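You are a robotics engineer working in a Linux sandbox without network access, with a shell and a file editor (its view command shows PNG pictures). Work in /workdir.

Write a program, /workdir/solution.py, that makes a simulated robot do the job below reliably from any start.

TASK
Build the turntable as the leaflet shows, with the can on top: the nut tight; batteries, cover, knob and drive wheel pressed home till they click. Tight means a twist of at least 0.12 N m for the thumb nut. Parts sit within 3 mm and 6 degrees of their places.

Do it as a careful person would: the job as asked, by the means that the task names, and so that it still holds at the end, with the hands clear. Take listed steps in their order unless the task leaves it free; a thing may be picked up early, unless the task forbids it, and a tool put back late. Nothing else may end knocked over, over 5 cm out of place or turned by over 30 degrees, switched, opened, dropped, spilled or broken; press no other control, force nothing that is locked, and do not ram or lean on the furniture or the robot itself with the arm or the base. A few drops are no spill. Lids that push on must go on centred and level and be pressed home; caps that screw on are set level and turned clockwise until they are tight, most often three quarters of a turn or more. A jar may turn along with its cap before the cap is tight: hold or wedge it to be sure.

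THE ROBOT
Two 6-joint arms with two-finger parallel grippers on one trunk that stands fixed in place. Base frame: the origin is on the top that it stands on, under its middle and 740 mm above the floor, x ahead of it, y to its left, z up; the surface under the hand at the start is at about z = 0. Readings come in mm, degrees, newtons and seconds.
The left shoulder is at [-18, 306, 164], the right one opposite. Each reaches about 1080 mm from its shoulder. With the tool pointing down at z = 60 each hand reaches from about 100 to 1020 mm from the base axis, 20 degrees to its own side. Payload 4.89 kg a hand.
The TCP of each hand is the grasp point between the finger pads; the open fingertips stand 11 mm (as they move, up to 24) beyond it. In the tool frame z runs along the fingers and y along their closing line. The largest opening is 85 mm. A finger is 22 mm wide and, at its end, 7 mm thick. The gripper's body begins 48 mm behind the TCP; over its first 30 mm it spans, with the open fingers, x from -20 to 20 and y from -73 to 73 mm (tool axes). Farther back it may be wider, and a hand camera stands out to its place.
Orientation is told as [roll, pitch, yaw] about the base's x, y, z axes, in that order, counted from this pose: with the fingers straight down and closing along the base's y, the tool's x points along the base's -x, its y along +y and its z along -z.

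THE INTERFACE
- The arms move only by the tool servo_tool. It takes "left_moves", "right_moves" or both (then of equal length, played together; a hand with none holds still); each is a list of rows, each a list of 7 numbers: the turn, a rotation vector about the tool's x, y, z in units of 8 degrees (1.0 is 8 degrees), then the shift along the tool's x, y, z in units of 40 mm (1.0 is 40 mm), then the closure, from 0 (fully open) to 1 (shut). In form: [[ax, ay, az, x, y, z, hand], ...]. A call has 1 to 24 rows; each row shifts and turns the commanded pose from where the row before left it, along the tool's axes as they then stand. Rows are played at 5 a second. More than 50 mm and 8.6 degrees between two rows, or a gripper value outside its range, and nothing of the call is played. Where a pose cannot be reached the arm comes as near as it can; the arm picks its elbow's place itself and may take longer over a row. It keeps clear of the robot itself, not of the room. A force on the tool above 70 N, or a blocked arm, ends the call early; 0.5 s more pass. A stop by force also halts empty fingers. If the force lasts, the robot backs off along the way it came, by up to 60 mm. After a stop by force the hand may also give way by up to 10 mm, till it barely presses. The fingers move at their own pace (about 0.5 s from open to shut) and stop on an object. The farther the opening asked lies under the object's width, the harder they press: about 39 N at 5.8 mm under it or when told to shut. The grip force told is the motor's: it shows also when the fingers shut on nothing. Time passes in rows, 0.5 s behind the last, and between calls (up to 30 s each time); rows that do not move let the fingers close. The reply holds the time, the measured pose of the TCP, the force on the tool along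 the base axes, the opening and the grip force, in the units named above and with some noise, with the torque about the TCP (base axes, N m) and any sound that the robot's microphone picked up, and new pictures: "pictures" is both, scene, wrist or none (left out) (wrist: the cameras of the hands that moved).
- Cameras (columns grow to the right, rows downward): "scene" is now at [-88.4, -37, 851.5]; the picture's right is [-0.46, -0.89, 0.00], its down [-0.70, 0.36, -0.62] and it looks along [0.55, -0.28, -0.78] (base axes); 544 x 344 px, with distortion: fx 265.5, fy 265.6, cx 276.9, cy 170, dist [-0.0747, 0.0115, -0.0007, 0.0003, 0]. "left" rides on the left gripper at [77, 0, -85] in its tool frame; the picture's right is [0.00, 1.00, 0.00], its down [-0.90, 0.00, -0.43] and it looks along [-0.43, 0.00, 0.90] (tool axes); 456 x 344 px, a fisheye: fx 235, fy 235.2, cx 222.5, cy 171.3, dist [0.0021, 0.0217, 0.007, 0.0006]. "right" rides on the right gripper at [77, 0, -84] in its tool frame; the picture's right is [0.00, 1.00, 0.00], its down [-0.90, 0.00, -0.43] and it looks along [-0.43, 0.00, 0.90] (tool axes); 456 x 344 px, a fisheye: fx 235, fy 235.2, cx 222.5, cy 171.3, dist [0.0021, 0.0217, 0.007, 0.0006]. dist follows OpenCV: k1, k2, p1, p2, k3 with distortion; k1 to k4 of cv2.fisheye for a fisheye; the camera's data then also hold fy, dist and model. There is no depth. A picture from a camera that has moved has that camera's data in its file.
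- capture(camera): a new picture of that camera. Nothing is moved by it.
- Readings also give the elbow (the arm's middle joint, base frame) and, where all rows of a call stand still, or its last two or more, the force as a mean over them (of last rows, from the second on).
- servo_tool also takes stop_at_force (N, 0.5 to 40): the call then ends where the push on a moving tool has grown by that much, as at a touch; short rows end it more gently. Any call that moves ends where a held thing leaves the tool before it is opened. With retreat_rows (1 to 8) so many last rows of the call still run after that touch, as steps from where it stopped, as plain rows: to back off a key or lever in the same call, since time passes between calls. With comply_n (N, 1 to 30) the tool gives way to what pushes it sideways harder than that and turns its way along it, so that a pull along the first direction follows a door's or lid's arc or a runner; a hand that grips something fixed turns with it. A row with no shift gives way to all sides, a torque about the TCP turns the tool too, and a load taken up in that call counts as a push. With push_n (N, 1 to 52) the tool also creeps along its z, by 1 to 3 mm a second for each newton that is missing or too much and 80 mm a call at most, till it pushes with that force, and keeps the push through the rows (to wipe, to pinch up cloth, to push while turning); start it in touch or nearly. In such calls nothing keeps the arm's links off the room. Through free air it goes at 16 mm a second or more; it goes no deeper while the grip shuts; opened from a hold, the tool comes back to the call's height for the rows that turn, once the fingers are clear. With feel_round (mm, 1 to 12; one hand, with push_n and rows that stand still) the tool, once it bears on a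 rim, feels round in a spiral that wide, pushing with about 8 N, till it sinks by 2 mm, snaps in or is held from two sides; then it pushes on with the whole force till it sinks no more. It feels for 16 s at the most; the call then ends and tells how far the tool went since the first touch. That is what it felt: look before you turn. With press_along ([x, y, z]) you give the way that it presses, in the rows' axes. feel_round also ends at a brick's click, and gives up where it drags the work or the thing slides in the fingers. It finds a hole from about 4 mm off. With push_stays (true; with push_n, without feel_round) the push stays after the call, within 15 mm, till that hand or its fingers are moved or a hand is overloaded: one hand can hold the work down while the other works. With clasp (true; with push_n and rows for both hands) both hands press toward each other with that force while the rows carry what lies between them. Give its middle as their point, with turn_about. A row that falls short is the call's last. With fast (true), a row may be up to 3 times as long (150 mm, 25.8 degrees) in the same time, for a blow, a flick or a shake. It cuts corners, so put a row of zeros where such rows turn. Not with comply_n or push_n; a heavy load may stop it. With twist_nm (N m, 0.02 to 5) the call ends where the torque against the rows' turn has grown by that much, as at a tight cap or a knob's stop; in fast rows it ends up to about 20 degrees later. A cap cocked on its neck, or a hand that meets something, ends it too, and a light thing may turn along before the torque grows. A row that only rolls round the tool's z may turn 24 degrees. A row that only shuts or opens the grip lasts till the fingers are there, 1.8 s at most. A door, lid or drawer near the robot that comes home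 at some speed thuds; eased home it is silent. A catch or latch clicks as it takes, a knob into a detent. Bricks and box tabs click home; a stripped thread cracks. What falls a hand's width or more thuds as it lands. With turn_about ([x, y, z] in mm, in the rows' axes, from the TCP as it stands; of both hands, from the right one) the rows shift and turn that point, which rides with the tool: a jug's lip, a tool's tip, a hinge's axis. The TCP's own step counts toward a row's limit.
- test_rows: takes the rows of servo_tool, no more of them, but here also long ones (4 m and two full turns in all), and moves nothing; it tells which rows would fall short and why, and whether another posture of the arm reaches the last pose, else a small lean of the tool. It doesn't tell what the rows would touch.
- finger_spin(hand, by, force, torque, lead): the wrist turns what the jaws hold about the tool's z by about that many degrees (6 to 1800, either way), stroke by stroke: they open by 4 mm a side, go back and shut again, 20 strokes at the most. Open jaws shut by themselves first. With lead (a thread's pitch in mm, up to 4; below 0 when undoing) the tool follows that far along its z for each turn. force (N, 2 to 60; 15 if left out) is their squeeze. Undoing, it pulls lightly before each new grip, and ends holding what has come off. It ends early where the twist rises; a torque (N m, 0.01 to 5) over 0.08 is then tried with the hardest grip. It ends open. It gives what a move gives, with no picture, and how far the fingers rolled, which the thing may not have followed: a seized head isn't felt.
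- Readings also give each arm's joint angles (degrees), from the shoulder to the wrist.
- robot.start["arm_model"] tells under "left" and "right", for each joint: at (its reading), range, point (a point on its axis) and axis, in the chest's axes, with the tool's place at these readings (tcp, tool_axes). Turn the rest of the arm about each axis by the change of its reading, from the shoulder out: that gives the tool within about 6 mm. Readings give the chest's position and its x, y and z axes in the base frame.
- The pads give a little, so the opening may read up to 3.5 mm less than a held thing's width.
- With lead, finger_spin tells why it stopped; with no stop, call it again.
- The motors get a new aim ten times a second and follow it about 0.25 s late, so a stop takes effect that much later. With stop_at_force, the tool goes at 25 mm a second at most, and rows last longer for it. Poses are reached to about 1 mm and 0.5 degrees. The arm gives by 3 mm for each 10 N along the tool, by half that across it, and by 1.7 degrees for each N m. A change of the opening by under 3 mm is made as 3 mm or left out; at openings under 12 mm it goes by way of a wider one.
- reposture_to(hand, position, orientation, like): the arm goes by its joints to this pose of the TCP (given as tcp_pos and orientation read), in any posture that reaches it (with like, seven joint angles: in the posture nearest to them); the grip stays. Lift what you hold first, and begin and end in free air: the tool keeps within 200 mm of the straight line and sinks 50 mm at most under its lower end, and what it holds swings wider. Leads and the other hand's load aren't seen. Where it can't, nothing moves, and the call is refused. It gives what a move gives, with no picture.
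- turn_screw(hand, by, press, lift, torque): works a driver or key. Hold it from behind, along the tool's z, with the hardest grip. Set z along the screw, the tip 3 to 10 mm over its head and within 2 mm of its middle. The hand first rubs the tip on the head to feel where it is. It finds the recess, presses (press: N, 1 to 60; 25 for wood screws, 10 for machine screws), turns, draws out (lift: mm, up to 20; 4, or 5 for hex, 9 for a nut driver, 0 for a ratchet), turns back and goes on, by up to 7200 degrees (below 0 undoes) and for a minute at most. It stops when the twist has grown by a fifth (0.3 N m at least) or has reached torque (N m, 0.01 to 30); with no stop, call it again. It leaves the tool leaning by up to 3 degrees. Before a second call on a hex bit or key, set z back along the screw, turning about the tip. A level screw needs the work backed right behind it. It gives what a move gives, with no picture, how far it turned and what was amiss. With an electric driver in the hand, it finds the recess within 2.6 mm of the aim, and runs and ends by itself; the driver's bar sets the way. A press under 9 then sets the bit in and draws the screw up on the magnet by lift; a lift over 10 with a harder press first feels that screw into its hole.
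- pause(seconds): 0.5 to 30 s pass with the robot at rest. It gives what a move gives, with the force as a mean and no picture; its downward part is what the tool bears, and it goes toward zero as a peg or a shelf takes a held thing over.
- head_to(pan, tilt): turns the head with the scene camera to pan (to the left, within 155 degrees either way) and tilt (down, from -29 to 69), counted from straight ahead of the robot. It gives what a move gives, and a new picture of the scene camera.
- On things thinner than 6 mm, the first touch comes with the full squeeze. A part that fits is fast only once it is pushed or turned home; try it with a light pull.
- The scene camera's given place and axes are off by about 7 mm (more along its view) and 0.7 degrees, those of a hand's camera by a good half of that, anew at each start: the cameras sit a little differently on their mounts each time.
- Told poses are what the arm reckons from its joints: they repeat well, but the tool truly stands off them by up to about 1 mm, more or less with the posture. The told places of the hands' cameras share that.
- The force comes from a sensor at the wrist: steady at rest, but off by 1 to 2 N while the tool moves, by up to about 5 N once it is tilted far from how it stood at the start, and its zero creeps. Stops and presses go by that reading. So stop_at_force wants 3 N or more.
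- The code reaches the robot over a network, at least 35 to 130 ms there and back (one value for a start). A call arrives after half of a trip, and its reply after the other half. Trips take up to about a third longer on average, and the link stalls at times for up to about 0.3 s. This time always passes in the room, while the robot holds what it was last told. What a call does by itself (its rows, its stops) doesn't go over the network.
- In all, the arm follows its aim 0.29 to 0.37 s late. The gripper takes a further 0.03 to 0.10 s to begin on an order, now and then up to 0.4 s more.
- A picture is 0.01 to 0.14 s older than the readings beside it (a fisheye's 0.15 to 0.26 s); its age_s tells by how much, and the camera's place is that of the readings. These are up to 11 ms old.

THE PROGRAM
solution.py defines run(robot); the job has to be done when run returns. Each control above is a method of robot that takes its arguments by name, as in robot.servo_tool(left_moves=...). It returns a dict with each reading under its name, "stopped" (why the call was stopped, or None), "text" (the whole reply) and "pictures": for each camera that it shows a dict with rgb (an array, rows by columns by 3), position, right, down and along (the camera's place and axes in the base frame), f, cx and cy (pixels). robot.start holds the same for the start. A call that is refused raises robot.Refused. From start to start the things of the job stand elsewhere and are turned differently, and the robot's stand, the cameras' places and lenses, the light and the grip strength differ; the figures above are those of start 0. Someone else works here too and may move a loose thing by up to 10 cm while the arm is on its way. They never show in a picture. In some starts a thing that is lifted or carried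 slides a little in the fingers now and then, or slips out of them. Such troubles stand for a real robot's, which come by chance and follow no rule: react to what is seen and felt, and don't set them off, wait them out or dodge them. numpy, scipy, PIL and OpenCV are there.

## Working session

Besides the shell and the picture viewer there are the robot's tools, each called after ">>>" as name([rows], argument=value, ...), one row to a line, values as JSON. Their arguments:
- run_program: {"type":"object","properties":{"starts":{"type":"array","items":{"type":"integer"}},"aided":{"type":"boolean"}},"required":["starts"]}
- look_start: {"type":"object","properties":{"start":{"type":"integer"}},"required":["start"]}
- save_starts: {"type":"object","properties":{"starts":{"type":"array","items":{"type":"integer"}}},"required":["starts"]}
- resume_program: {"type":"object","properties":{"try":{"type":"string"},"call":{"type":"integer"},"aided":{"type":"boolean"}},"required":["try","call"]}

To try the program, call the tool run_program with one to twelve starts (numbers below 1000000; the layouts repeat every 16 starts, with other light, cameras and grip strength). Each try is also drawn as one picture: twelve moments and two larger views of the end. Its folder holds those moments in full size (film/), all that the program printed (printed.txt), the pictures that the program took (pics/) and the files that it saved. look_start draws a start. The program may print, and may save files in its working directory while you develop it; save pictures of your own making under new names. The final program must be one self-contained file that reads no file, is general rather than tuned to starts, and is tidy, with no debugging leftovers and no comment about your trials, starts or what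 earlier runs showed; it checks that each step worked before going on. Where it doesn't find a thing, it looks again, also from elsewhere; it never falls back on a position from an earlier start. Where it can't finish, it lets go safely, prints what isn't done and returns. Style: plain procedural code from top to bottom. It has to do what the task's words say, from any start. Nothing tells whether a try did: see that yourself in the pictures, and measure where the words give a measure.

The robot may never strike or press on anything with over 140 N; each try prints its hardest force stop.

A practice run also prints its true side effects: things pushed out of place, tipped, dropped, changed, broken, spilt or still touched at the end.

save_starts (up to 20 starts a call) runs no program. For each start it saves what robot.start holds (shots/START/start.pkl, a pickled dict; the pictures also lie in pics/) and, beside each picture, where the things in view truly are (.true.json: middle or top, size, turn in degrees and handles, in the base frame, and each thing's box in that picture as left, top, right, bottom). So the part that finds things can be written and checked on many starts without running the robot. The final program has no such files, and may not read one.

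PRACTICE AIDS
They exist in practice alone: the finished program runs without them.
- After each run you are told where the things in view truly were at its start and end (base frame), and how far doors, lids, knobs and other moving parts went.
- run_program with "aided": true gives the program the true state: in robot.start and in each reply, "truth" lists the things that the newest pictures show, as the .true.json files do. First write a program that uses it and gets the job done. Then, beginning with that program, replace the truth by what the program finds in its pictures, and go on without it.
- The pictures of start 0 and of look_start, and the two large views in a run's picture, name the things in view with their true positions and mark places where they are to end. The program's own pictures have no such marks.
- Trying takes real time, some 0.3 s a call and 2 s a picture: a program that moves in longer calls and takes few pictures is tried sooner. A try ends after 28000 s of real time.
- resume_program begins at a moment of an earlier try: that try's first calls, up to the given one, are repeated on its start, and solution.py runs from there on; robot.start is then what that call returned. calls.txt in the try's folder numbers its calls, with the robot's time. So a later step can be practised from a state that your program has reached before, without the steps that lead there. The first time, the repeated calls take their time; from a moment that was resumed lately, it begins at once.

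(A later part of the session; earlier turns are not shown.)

View /workdir/v/m_scene.png

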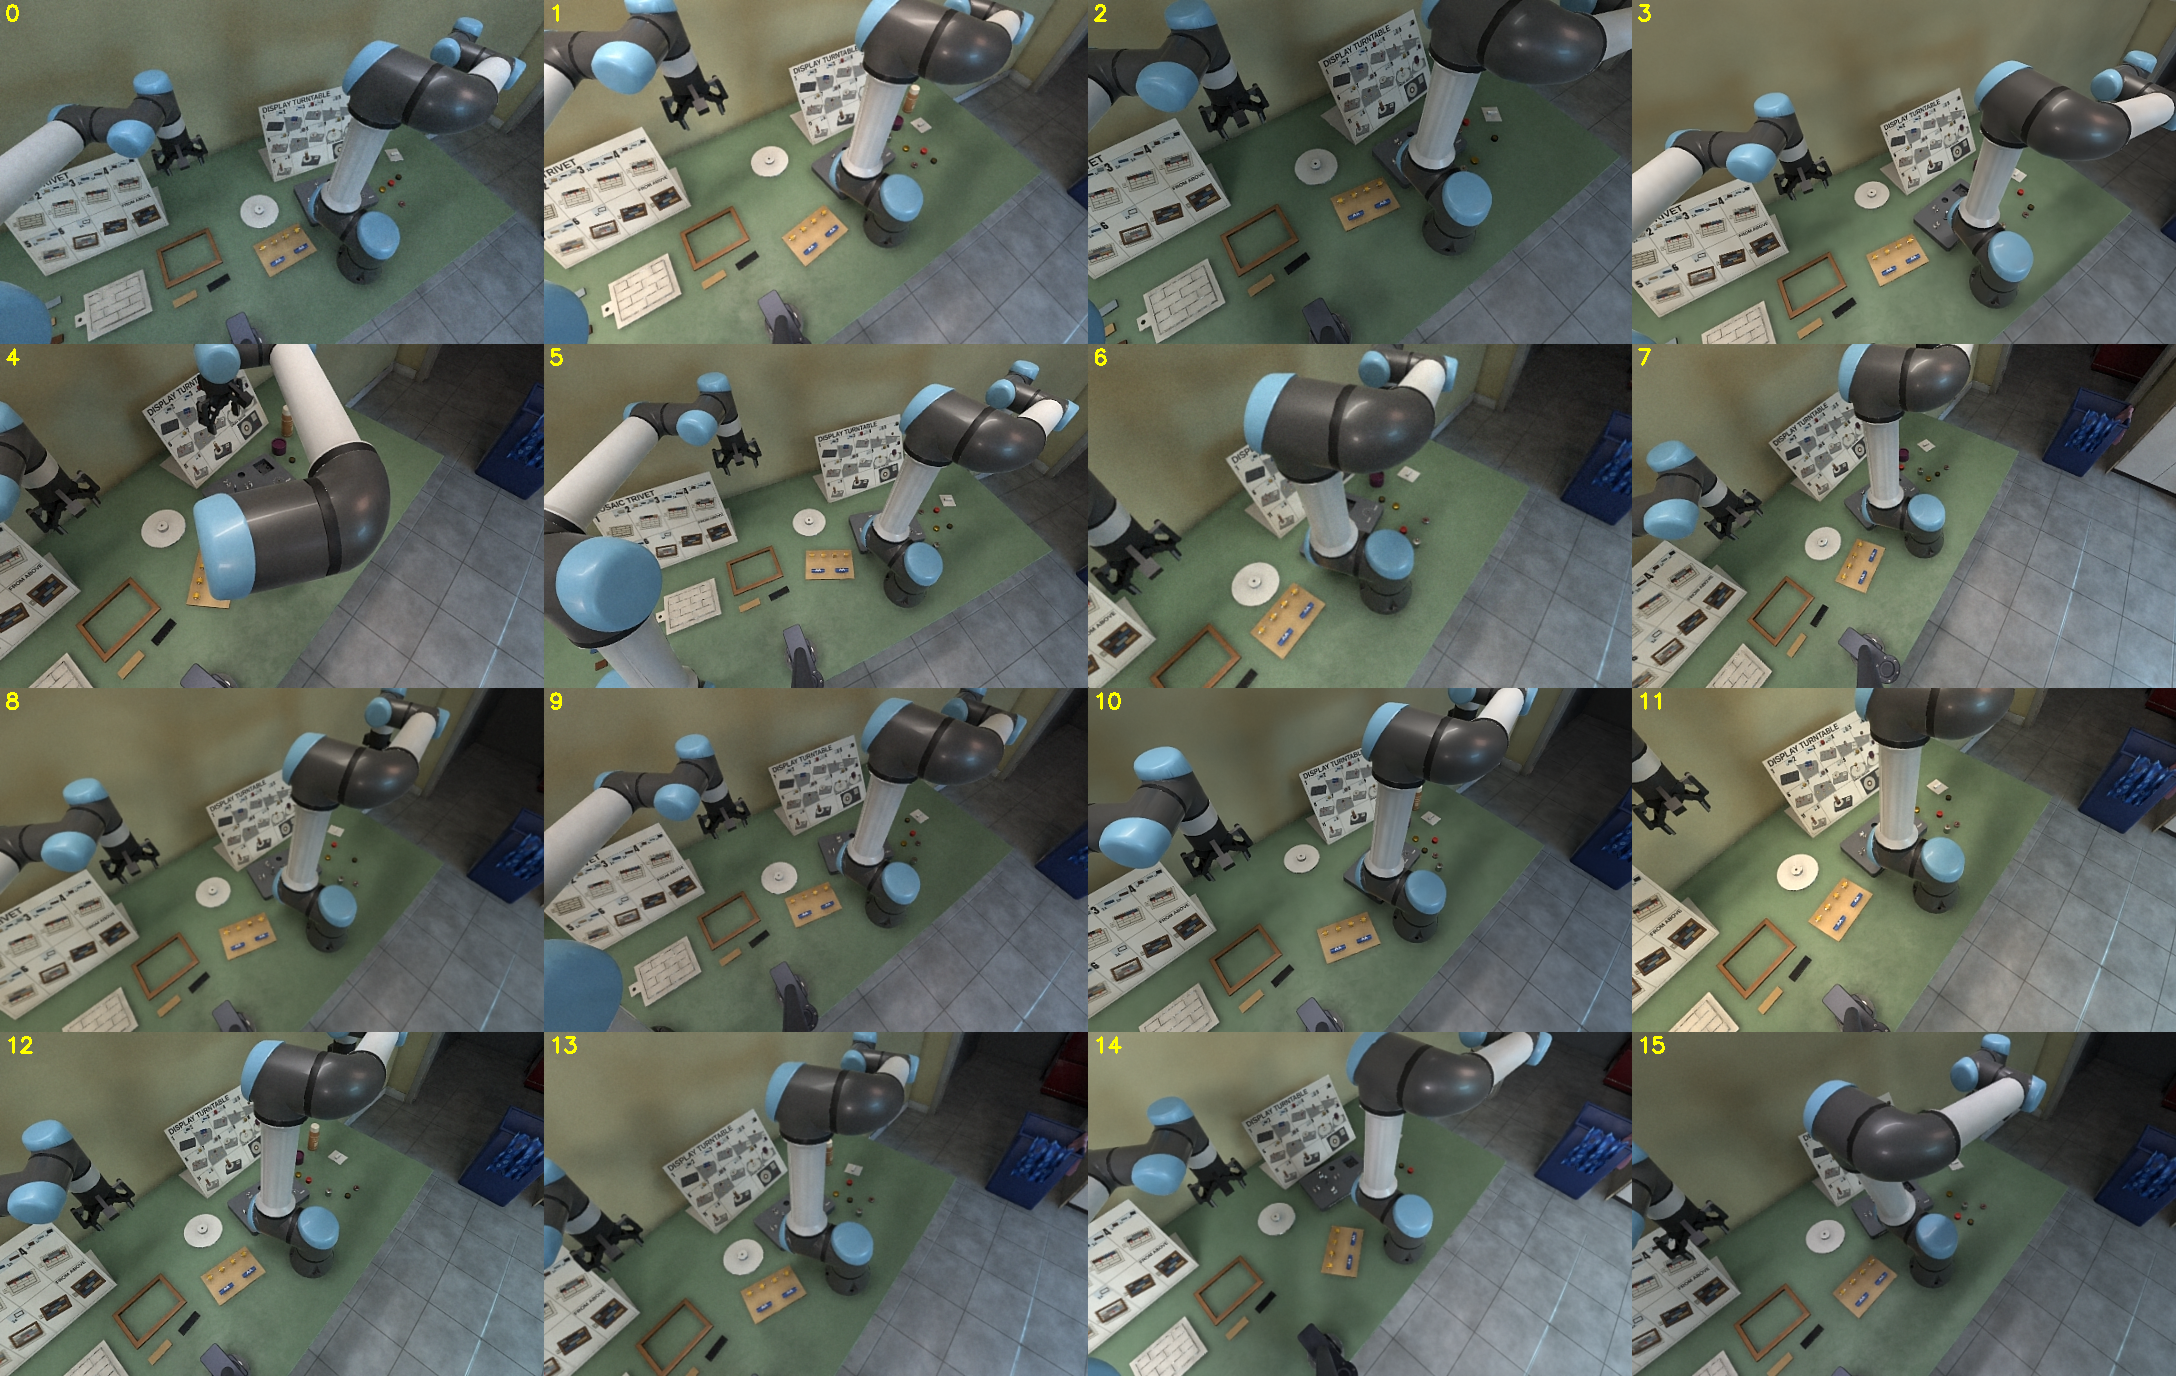

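View /workdir/v/m_right.png

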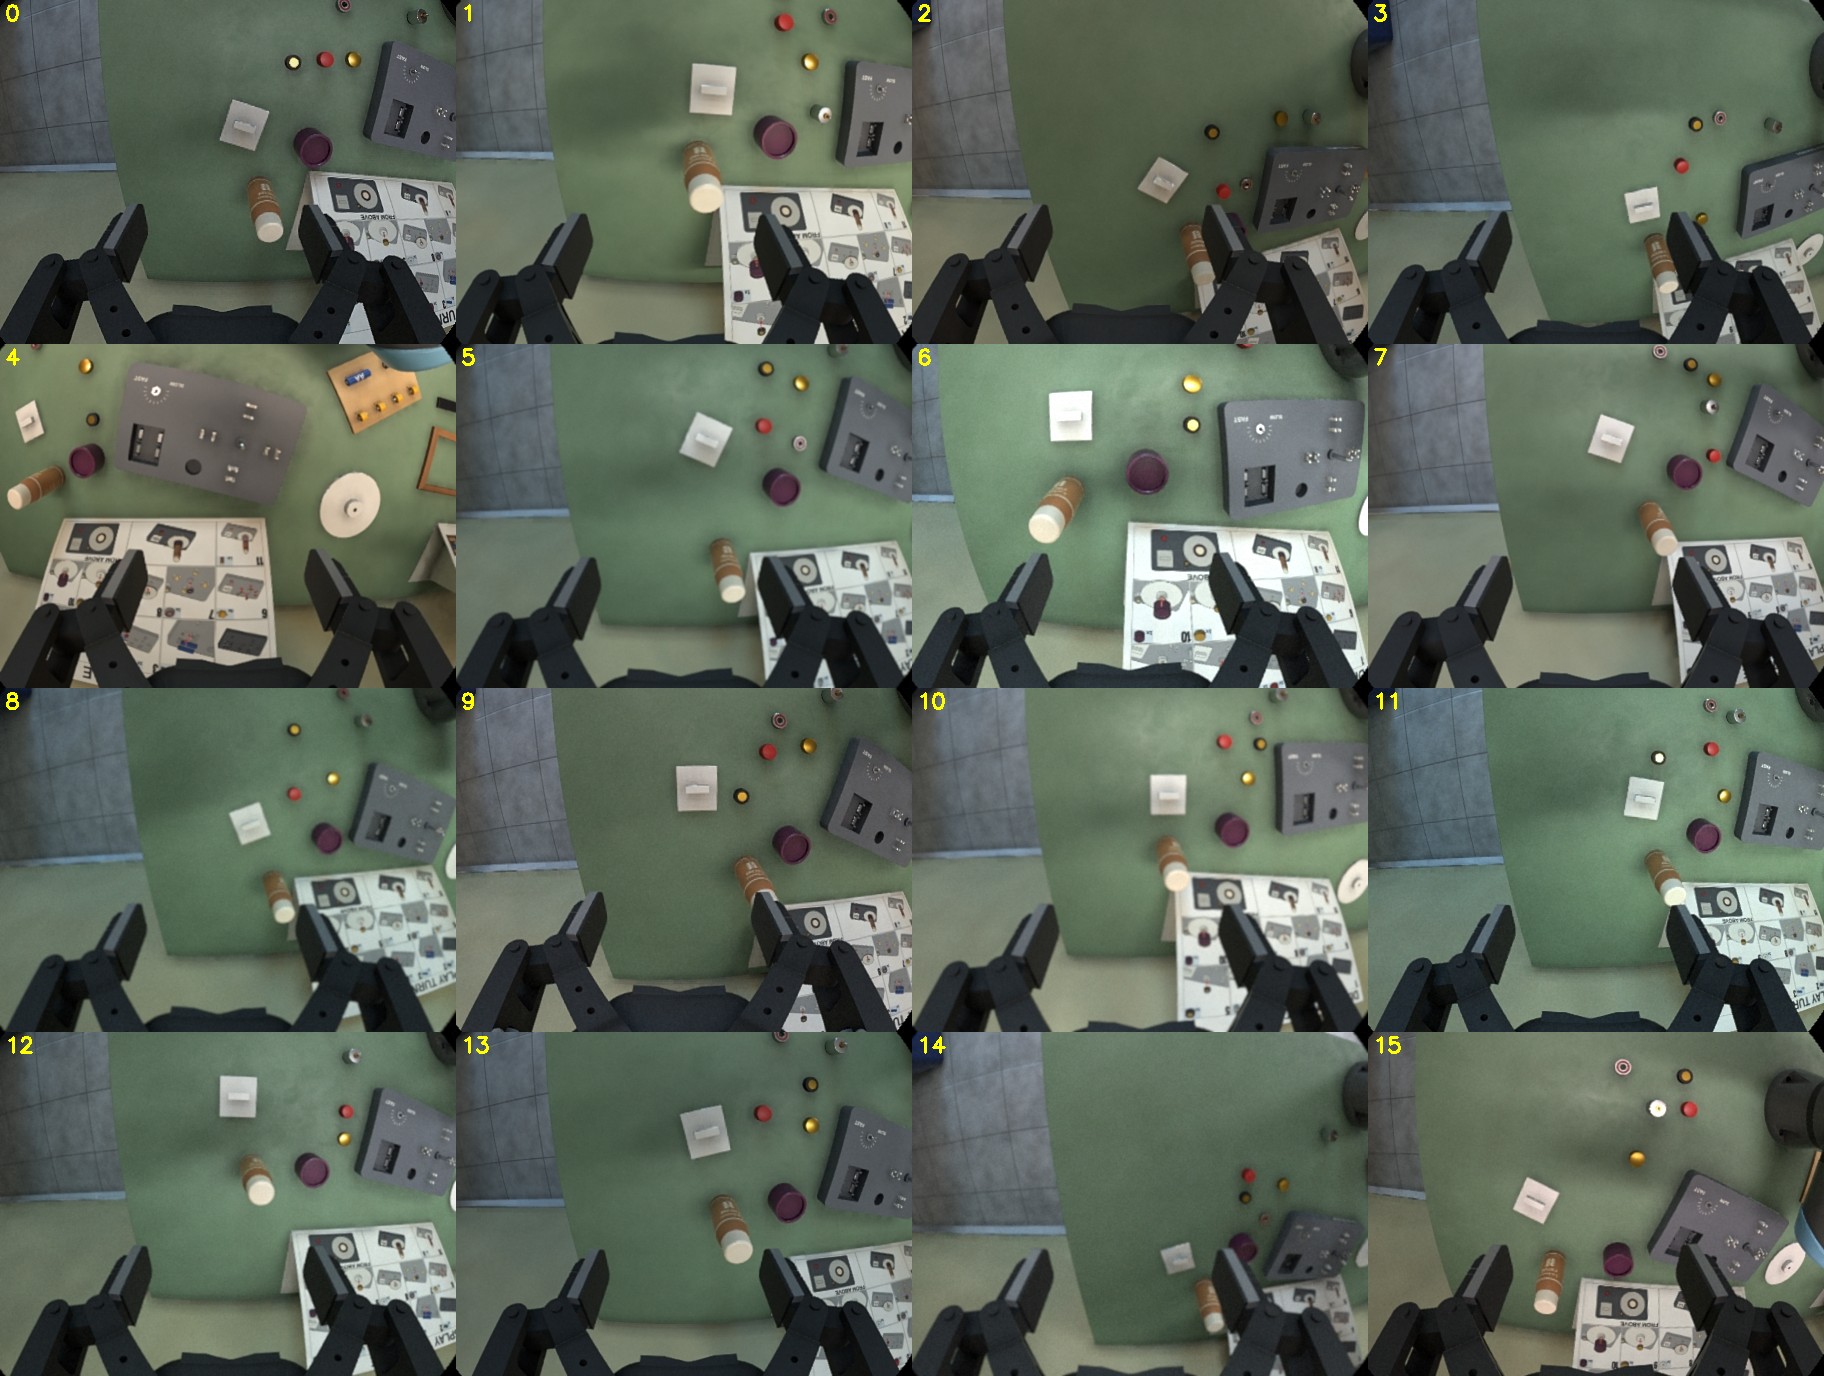

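```bash
cd /workdir; mkdir -p exp; cat > exp/lib0.py <<'E'
import numpy as np, cv2, pickle, time
from scipy.spatial.transform import Rotation as Rot
R0=np.diag([-1.,1.,-1.])
def rpy(r,p,y): return Rot.from_euler('xyz',[r,p,y],degrees=True).as_matrix()@R0
class S: pass
def pose(hand='right'):
    return np.array(S.last[hand+'_tcp_pos'],float), rpy(*S.last[hand+'_orientation'])
def rows_to(p0,Ra,p1,Rb,g,step=45.,astep=8.):
    rv=Rot.from_matrix(Ra.T@Rb).as_rotvec(degrees=True)
    n=int(max(1,np.ceil(np.linalg.norm(p1-p0)/step),np.ceil(np.linalg.norm(rv)/astep)))
    rows=[];R=Ra
    for i in range(n):
        d=R.T@(p1-p0)/n
        rows.append([*(rv/n/8),*(d/40),g])
        R=R@Rot.from_rotvec(rv/n,degrees=True).as_matrix()
    return [[float(x) for x in r] for r in rows]
def go(p,R=None,g=None,hand='right',step=45.,**kw):
    p0,Ra=pose(hand)
    if R is None: R=Ra
    if g is None: g=S.g[hand]
    S.g[hand]=g
    rows=rows_to(p0,Ra,np.array(p,float),R,g,step)
    for i in range(0,len(rows),24):
        S.last=S.robot.servo_tool(**{hand+'_moves':rows[i:i+24]},**kw)
        if S.last['stopped']: print('STOP',S.last['stopped']); break
    p2,R2=pose(hand)
    print('go',np.round(p,1),'->',p2,S.last[hand+'_orientation'],'F',S.last[hand+'_ft_force'],'open',S.last[hand+'_opening'],'t',S.last['time'])
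    return S.last
def snap(name,cam='right'):
    r=S.robot.capture(camera=cam)
    S.shots[name]=dict(pic=r['pictures'][cam],tcp=S.last['right_tcp_pos'],ori=S.last['right_orientation'],truth=r.get('truth'))
    return r
def init(robot):
    S.robot=robot;S.last=robot.start;S.g={'left':0.,'right':0.};S.shots={}
def save():
    pickle.dump(S.shots,open('shots.pkl','wb'))
CAM=np.array([77.,0,-84.5]); AL=np.array([-0.43,0,0.903])
def look(target,dist,R):
    return np.array(target)-R@AL*dist-R@CAM
E
cat > exp/e1.py <<'E'
def run(robot):
    init(robot)
    print(robot.start.get('truth'))
    go([400,-500,300],rpy(0,0,0))
    print(S.last['text'])
    r=snap('a'); print(r.keys()); print(r['text'])
    R=rpy(0,-25,0)
    go([400,-560,290],R); snap('l0')
    for i,(y,z) in enumerate([(-450,270),(-560,270),(-670,270),(-670,190),(-560,190),(-450,190)]):
        go([430 if z<200 else 470,y,z],R); snap('l%d'%(i+1))
    go([330,-493,200],rpy(0,0,0)); snap('b0')
    go([330,-493,150],rpy(0,25,0)); snap('b1')
    go([330,-440,120],rpy(0,0,0)); snap('b2')
    go([330,-570,100],rpy(0,0,0)); snap('b3')
    go([330,-570,200],rpy(0,0,0))
    go([250,-720,200],rpy(0,0,0));go([250,-720,80],rpy(0,0,0)); snap('p0')
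    go([330,-720,220],rpy(0,0,0))
    go([330,-220,220],rpy(0,0,0))
    go([230,-220,100],rpy(0,0,0)); snap('t0')
    go([380,-208,100],rpy(0,0,0)); snap('t1')
    save()
E
cat exp/lib0.py exp/e1.py > solution.py
```

```text
(no output)
```

>>> run_program(starts=[0], aided=true)

```text
start 0: the program ran to its end; ended at 30 s after 34 calls; force stops 0; side effects: none; picture: runs/003_start0/film.png
truly, at the start (base frame, mm): turntable base middle [306.0, -493.0, 40.0], turned -97.0 degrees; motor middle [148.0, -558.0, 21.0], turned 168.0 degrees; roller middle [243.0, -156.0, 16.0], turned -88.0 degrees; roller middle [245.0, -200.0, 16.0], turned -88.0 degrees; roller middle [247.0, -244.0, 16.0], turned -88.0 degrees; roller middle [249.0, -288.0, 16.0], turned -88.0 degrees; ball bearing middle [160.0, -702.0, 5.0], turned -169.0 degrees; platter middle [381.0, -208.0, 11.0], turned 172.0 degrees; plinth middle [395.0, -743.0, 20.0], turned -176.0 degrees; display can middle [480.0, -824.0, 64.0], turned -102.0 degrees; battery middle [180.0, -181.0, 15.0], turned -88.0 degrees; battery middle [184.0, -269.0, 15.0], turned -88.0 degrees; battery cover middle [367.0, -855.0, 8.0], turned -107.0 degrees; speed knob middle [254.0, -732.0, 9.0], turned -180.0 degrees; drive wheel middle [264.0, -783.0, 6.0], turned -153.0 degrees; thumb nut middle [247.0, -680.0, 6.0], turned 164.0 degrees
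truly, at the end (base frame, mm): turntable base middle [306.0, -493.0, 40.0], turned -97.0 degrees; roller middle [243.0, -156.0, 16.0], turned -88.0 degrees; roller middle [245.0, -200.0, 16.0], turned -88.0 degrees; roller middle [247.0, -244.0, 16.0], turned -88.0 degrees; roller middle [249.0, -288.0, 16.0], turned -88.0 degrees; platter middle [381.0, -208.0, 11.0], turned 172.0 degrees; display can middle [480.0, -824.0, 64.0], turned -102.0 degrees; battery middle [180.0, -181.0, 15.0], turned -88.0 degrees; battery middle [184.0, -269.0, 15.0], turned -88.0 degrees; parts board middle [211.0, -223.0, 5.0], turned -88.0 degrees; long black tile middle [206.0, 13.0, 4.0], turned -84.0 degrees; trivet frame middle [330.0, 73.0, 6.0], turned -89.0 degrees; turntable leaflet middle [556.0, -535.0, 133.0], turned -94.0 degrees; long beige tile middle [204.0, 121.0, 4.0], turned -87.0 degrees; trivet leaflet middle [569.0, 317.0, 133.0], turned -89.0 degrees
 0.0]
left_opening: 85.1
left_gripper_force: 0.1
left_joint angles: [34.3, 14.6, 0.0, 86.1, 100.7, 90.0, 34.3]
left_elbow: [145.2, 353.9, 574.9]
right_tcp_pos: [399.2, -499.6, 299.8]
right_orientation: [-0.1, 0.0, 0.0]
right_ft_force: [0.1, -0.1, -0.3]
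right_torque: [0.03, 0.0, -0.03]
right_opening: 85.1
right_gripper_force: 0.0
right_joint angles: [-35.8, -23.6, 0.0, 115.4, 91.8, 90.1, -35.8]
right_elbow: [-73.8, -315.0, 553.1]
right joints allow a turn about the tool's z of: [210.0, -140.0]
chest position: [-0.0, 0.1, 164.0]
chest axes: [[1.0, 0.0, 0.0], [0.0, 1.0, 0.0], [0.0, 0.0, 1.0]]
head pan, tilt: [-27.3, 51.7]
dict_keys(['stopped', 'text', 'taken', 'truth', 'pictures'])
taken
go [ 400 -560  290] -> [ 400.5 -561.   290.6] [-0.1, -25.1, 0.2] F [-0.3, -0.5, -1.1] open 85.1 t 4.3
go [ 470 -450  270] -> [ 470.4 -449.7  269.6] [0.1, -24.7, -0.4] F [-0.9, -1.3, -0.9] open 85.1 t 5.6
go [ 470 -560  270] -> [ 470.1 -560.1  269.7] [0.2, -25.4, -0.1] F [-0.7, -0.9, -1.2] open 85.1 t 6.9
go [ 470 -670  270] -> [ 470.8 -670.1  270.7] [0.1, -24.8, 0.1] F [-0.4, -0.8, -0.9] open 85.1 t 8.2
go [ 430 -670  190] -> [ 429.6 -670.3  189.8] [-0.1, -24.9, 0.1] F [-1.0, -0.8, -1.0] open 85.1 t 9.6
go [ 430 -560  190] -> [ 430.3 -558.8  189.6] [-0.5, -25.3, 0.2] F [-0.8, -1.4, -1.3] open 85.1 t 10.9
go [ 430 -450  190] -> [ 430.1 -450.8  191.4] [-0.1, -24.8, 0.0] F [-1.0, -1.1, -1.2] open 85.1 t 12.2
go [ 330 -493  200] -> [ 329.8 -493.4  198.7] [0.4, -0.2, 0.0] F [0.9, 0.5, 0.1] open 85.1 t 13.7
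go [ 330 -493  150] -> [ 330.4 -493.   150.5] [-0.1, 25.1, -0.1] F [0.9, 0.7, 0.9] open 85.1 t 15.2
go [ 330 -440  120] -> [ 330.2 -440.3  120.1] [-0.2, 0.1, 0.0] F [0.0, -0.2, -0.3] open 85.1 t 16.7
go [ 330 -570  100] -> [ 329.2 -569.7   99. ] [0.6, -0.1, 0.0] F [0.0, 0.2, -0.1] open 85.1 t 18.1
go [ 330 -570  200] -> [ 330.1 -569.   199.5] [-0.3, 0.0, 0.0] F [0.7, 0.1, -0.6] open 85.1 t 19.4
go [ 250 -720  200] -> [ 250.3 -721.1  200.7] [-0.1, 0.0, 0.0] F [0.2, 0.2, -0.3] open 85.1 t 21.0
go [ 250 -720   80] -> [ 250.7 -719.3   80.1] [0.1, 0.2, 0.0] F [0.2, 0.2, 0.2] open 85.1 t 22.2
go [ 330 -720  220] -> [ 329.7 -719.4  220.1] [-0.1, 0.3, 0.0] F [0.3, -0.2, -0.4] open 85.1 t 23.8
go [ 330 -220  220] -> [ 327.5 -220.2  220.5] [0.0, -0.2, -0.1] F [0.3, 0.5, -0.3] open 85.1 t 26.9
go [ 230 -220  100] -> [ 231.1 -221.1   99.6] [0.1, -0.4, -0.1] F [0.4, 0.5, -0.2] open 85.1 t 28.4
go [ 380 -208  100] -> [ 380.4 -206.8   99.5] [0.0, 0.3, 0.3] F [-0.1, 0.4, -0.1] open 85.1 t 30.1
```

```bash
cd /workdir; ls runs/003_start0 runs/003_start0/*/ | head -80; head -c 2500 runs/003_start0/printed.txt; cat runs/003_start0/calls.txt | head; cat > show.py <<'E'
import pickle,sys,cv2,numpy as np
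# show.py pkl out scale cols flip names...
d=pickle.load(open(sys.argv[1],'rb')); sc=float(sys.argv[3]); cols=int(sys.argv[4]); flip=int(sys.argv[5])
ims=[]
for n in sys.argv[6:]:
    im=d[n]['pic']['rgb'][:,:,::-1]
    if flip: im=im[::-1,::-1]
    im=cv2.resize(im,None,fx=sc,fy=sc,interpolation=cv2.INTER_CUBIC)
    cv2.putText(im,n,(5,20),0,0.7,(0,255,255),2); ims.append(im)
while len(ims)%cols: ims.append(ims[0]*0)
cv2.imwrite(sys.argv[2],np.vstack([np.hstack(ims[i:i+cols]) for i in range(0,len(ims),cols)]))
E
python3 show.py runs/003_start0/shots.pkl v/a.png 2 2 1 l0 l1 l2 l3
```

```text
runs/003_start0:
calls.txt
film
film.png
pics
printed.txt
shots.pkl
solution.py

runs/003_start0/film/:
00_0s.png
01_6s.png
02_6s.png
03_11s.png
04_11s.png
05_17s.png
06_17s.png
07_22s.png
08_22s.png
09_28s.png
10_28s.png
11_30s.png

runs/003_start0/pics/:
000_left.json
000_left.png
000_right.json
000_right.png
000_scene.json
000_scene.png
002_right.json
002_right.png
004_right.json
004_right.png
007_right.json
007_right.png
009_right.json
009_right.png
011_right.json
011_right.png
013_right.json
013_right.png
016_right.json
016_right.png
018_right.json
018_right.png
020_right.json
020_right.png
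022_right.json
022_right.png
025_right.json
025_right.png
027_right.json
027_right.png
032_right.json
032_right.png
037_right.json
037_right.png
039_right.json
039_right.png
[{'name': 'turntable base', 'centre': [306.0, -493.0, 40.0], 'size': [280.0, 176.0, 80.0], 'yaw': -97.0, 'tilt': 0, 'foot_top_z': [0.0, 80.0]}, {'name': 'motor', 'centre': [148.0, -558.0, 21.0], 'size': [25.0, 25.0, 41.0], 'yaw': 168.0, 'tilt': 0, 'foot_top_z': [0.0, 41.0]}, {'name': 'roller', 'centre': [243.0, -156.0, 16.0], 'size': [23.0, 16.0, 16.0], 'yaw': -88.0, 'tilt': 3, 'foot_top_z': [8.0, 24.0]}, {'name': 'roller', 'centre': [245.0, -200.0, 16.0], 'size': [23.0, 16.0, 16.0], 'yaw': -88.0, 'tilt': 3, 'foot_top_z': [8.0, 24.0]}, {'name': 'roller', 'centre': [247.0, -244.0, 16.0], 'size': [23.0, 16.0, 16.0], 'yaw': -88.0, 'tilt': 3, 'foot_top_z': [8.0, 24.0]}, {'name': 'roller', 'centre': [249.0, -288.0, 16.0], 'size': [23.0, 16.0, 16.0], 'yaw': -88.0, 'tilt': 3, 'foot_top_z': [8.0, 24.0]}, {'name': 'ball bearing', 'centre': [160.0, -702.0, 5.0], 'size': [24.0, 24.0, 10.0], 'yaw': -169.0, 'tilt': 0, 'foot_top_z': [0.0, 10.0]}, {'name': 'platter', 'centre': [381.0, -208.0, 11.0], 'size': [140.0, 140.0, 22.0], 'yaw': 172.0, 'tilt': 0, 'foot_top_z': [0.0, 22.0]}, {'name': 'plinth', 'centre': [395.0, -743.0, 20.0], 'size': [56.0, 56.0, 40.0], 'yaw': -176.0, 'tilt': 0, 'foot_top_z': [0.0, 40.0]}, {'name': 'display can', 'centre': [480.0, -824.0, 64.0], 'size': [45.0, 45.0, 128.0], 'yaw': -102.0, 'tilt': 0, 'foot_top_z': [0.0, 128.0]}, {'name': 'battery', 'centre': [180.0, -181.0, 15.0], 'size': [49.0, 14.0, 14.0], 'yaw': -88.0, 'tilt': 3, 'foot_top_z': [8.0, 23.0]}, {'name': 'battery', 'centre': [184.0, -269.0, 15.0], 'size': [49.0, 14.0, 14.0], 'yaw': -88.0, 'tilt': 3, 'foot_top_z': [8.0, 23.0]}, {'name':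 'battery cover', 'centre': [367.0, -855.0, 8.0], 'size': [61.0, 69.0, 16.0], 'yaw': -107.0, 'tilt': 0, 'foot_top_z': [0.0, 17.0]}, {'name': 'speed knob', 'centre': [254.0, -732.0, 9.0], 'size': [24.0, 24.0, 17.0], 'yaw': -180.0, 'tilt': 0, 'foot_top_z': [0.0, 17.0]}, {'name': 'drive wheel', 'centre': [264.0, -783.0, 6.0], 'size': [24.0, 24.0, 11.0], 'yaw': -153.0, 'tilt': 0, 'foot_top_z': [0.0, 11.0]}, {'name': 'thumb nut', 'centre': [247.0, -680.0, 6.0], 'size': [25.0, 25.0, 12.0], 'yaw': 164.0, 'tilt': 0, 'foot_top_z': [0.0, 13.0]}]
go [ 400 -500  300] -> [ 399.2 -499.6  299.8] [-0.1, 0.0, 0.0] F [0.1, -0.1, -0.3] open 85.1 t 2.6
time: 2.6
left_tcp_pos: [473.7, -24.4, 259.8]
left_orientation: [0.0, 0.0, 0.0]
left_ft_force: [0.4, -0.1, -0.2]
left_torque: [0.02, 0.06, 0.0]
left_opening: 85.1
left_gripper_force: 0.1
left_joint angles: [34.3, 14.6, 0.0, 81 2.6 s servo_tool
2 2.7 s capture
3 4.3 s servo_tool
4 4.3 s capture
5 5.6 s servo_tool
6 5.7 s capture
7 6.9 s servo_tool
8 7.0 s capture
9 8.2 s servo_tool
10 8.3 s capture
```

View /workdir/v/a.png

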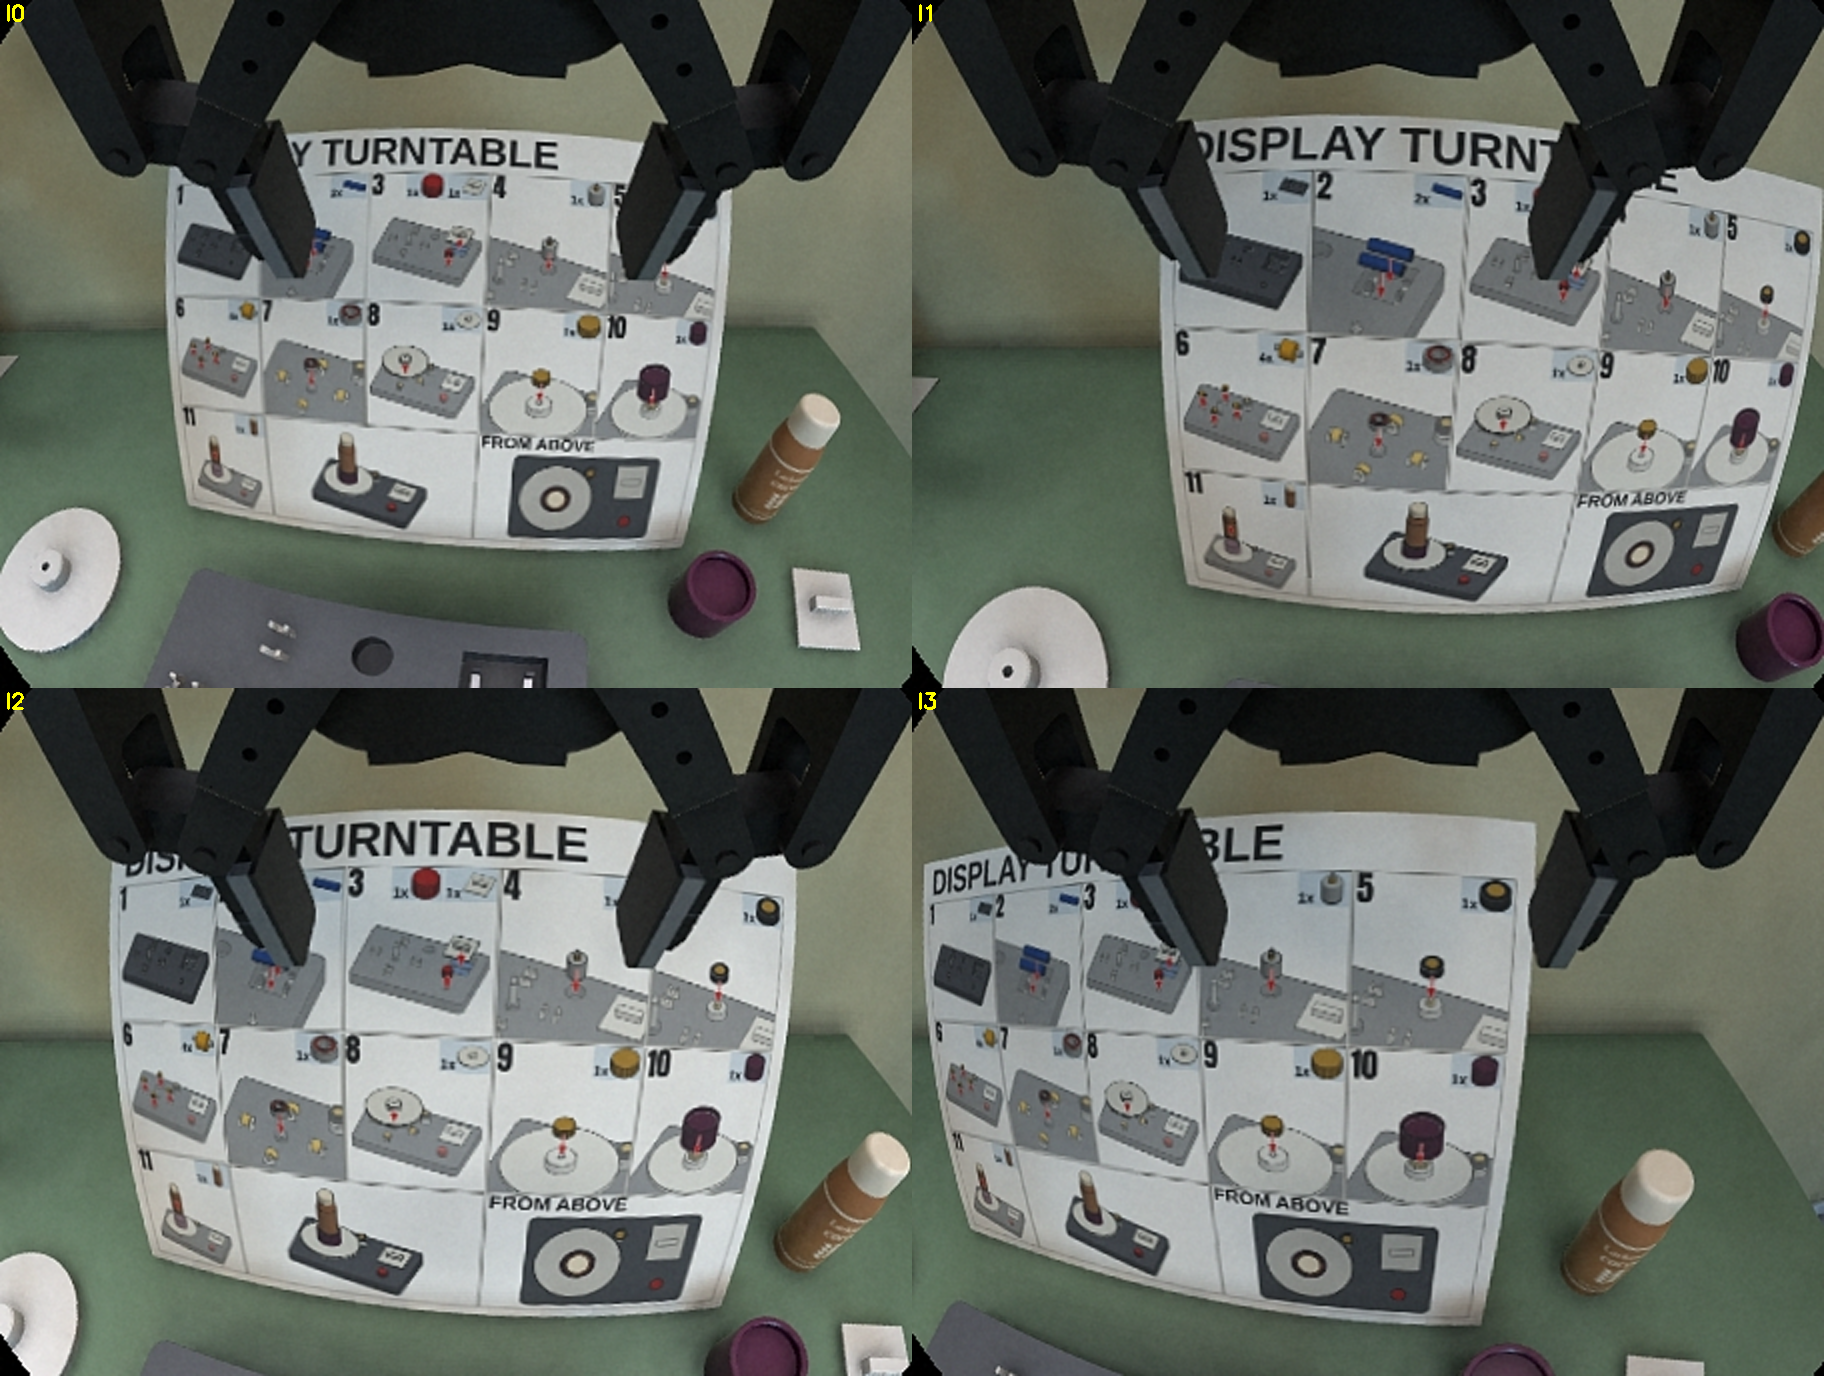

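```bash
cd /workdir; python3 show.py runs/003_start0/shots.pkl v/a.png 2 2 1 b0 b1 b2 b3;python3 show.py runs/003_start0/shots.pkl v/b.png 2 2 1 p0 t0
```

```text
(no output)
```

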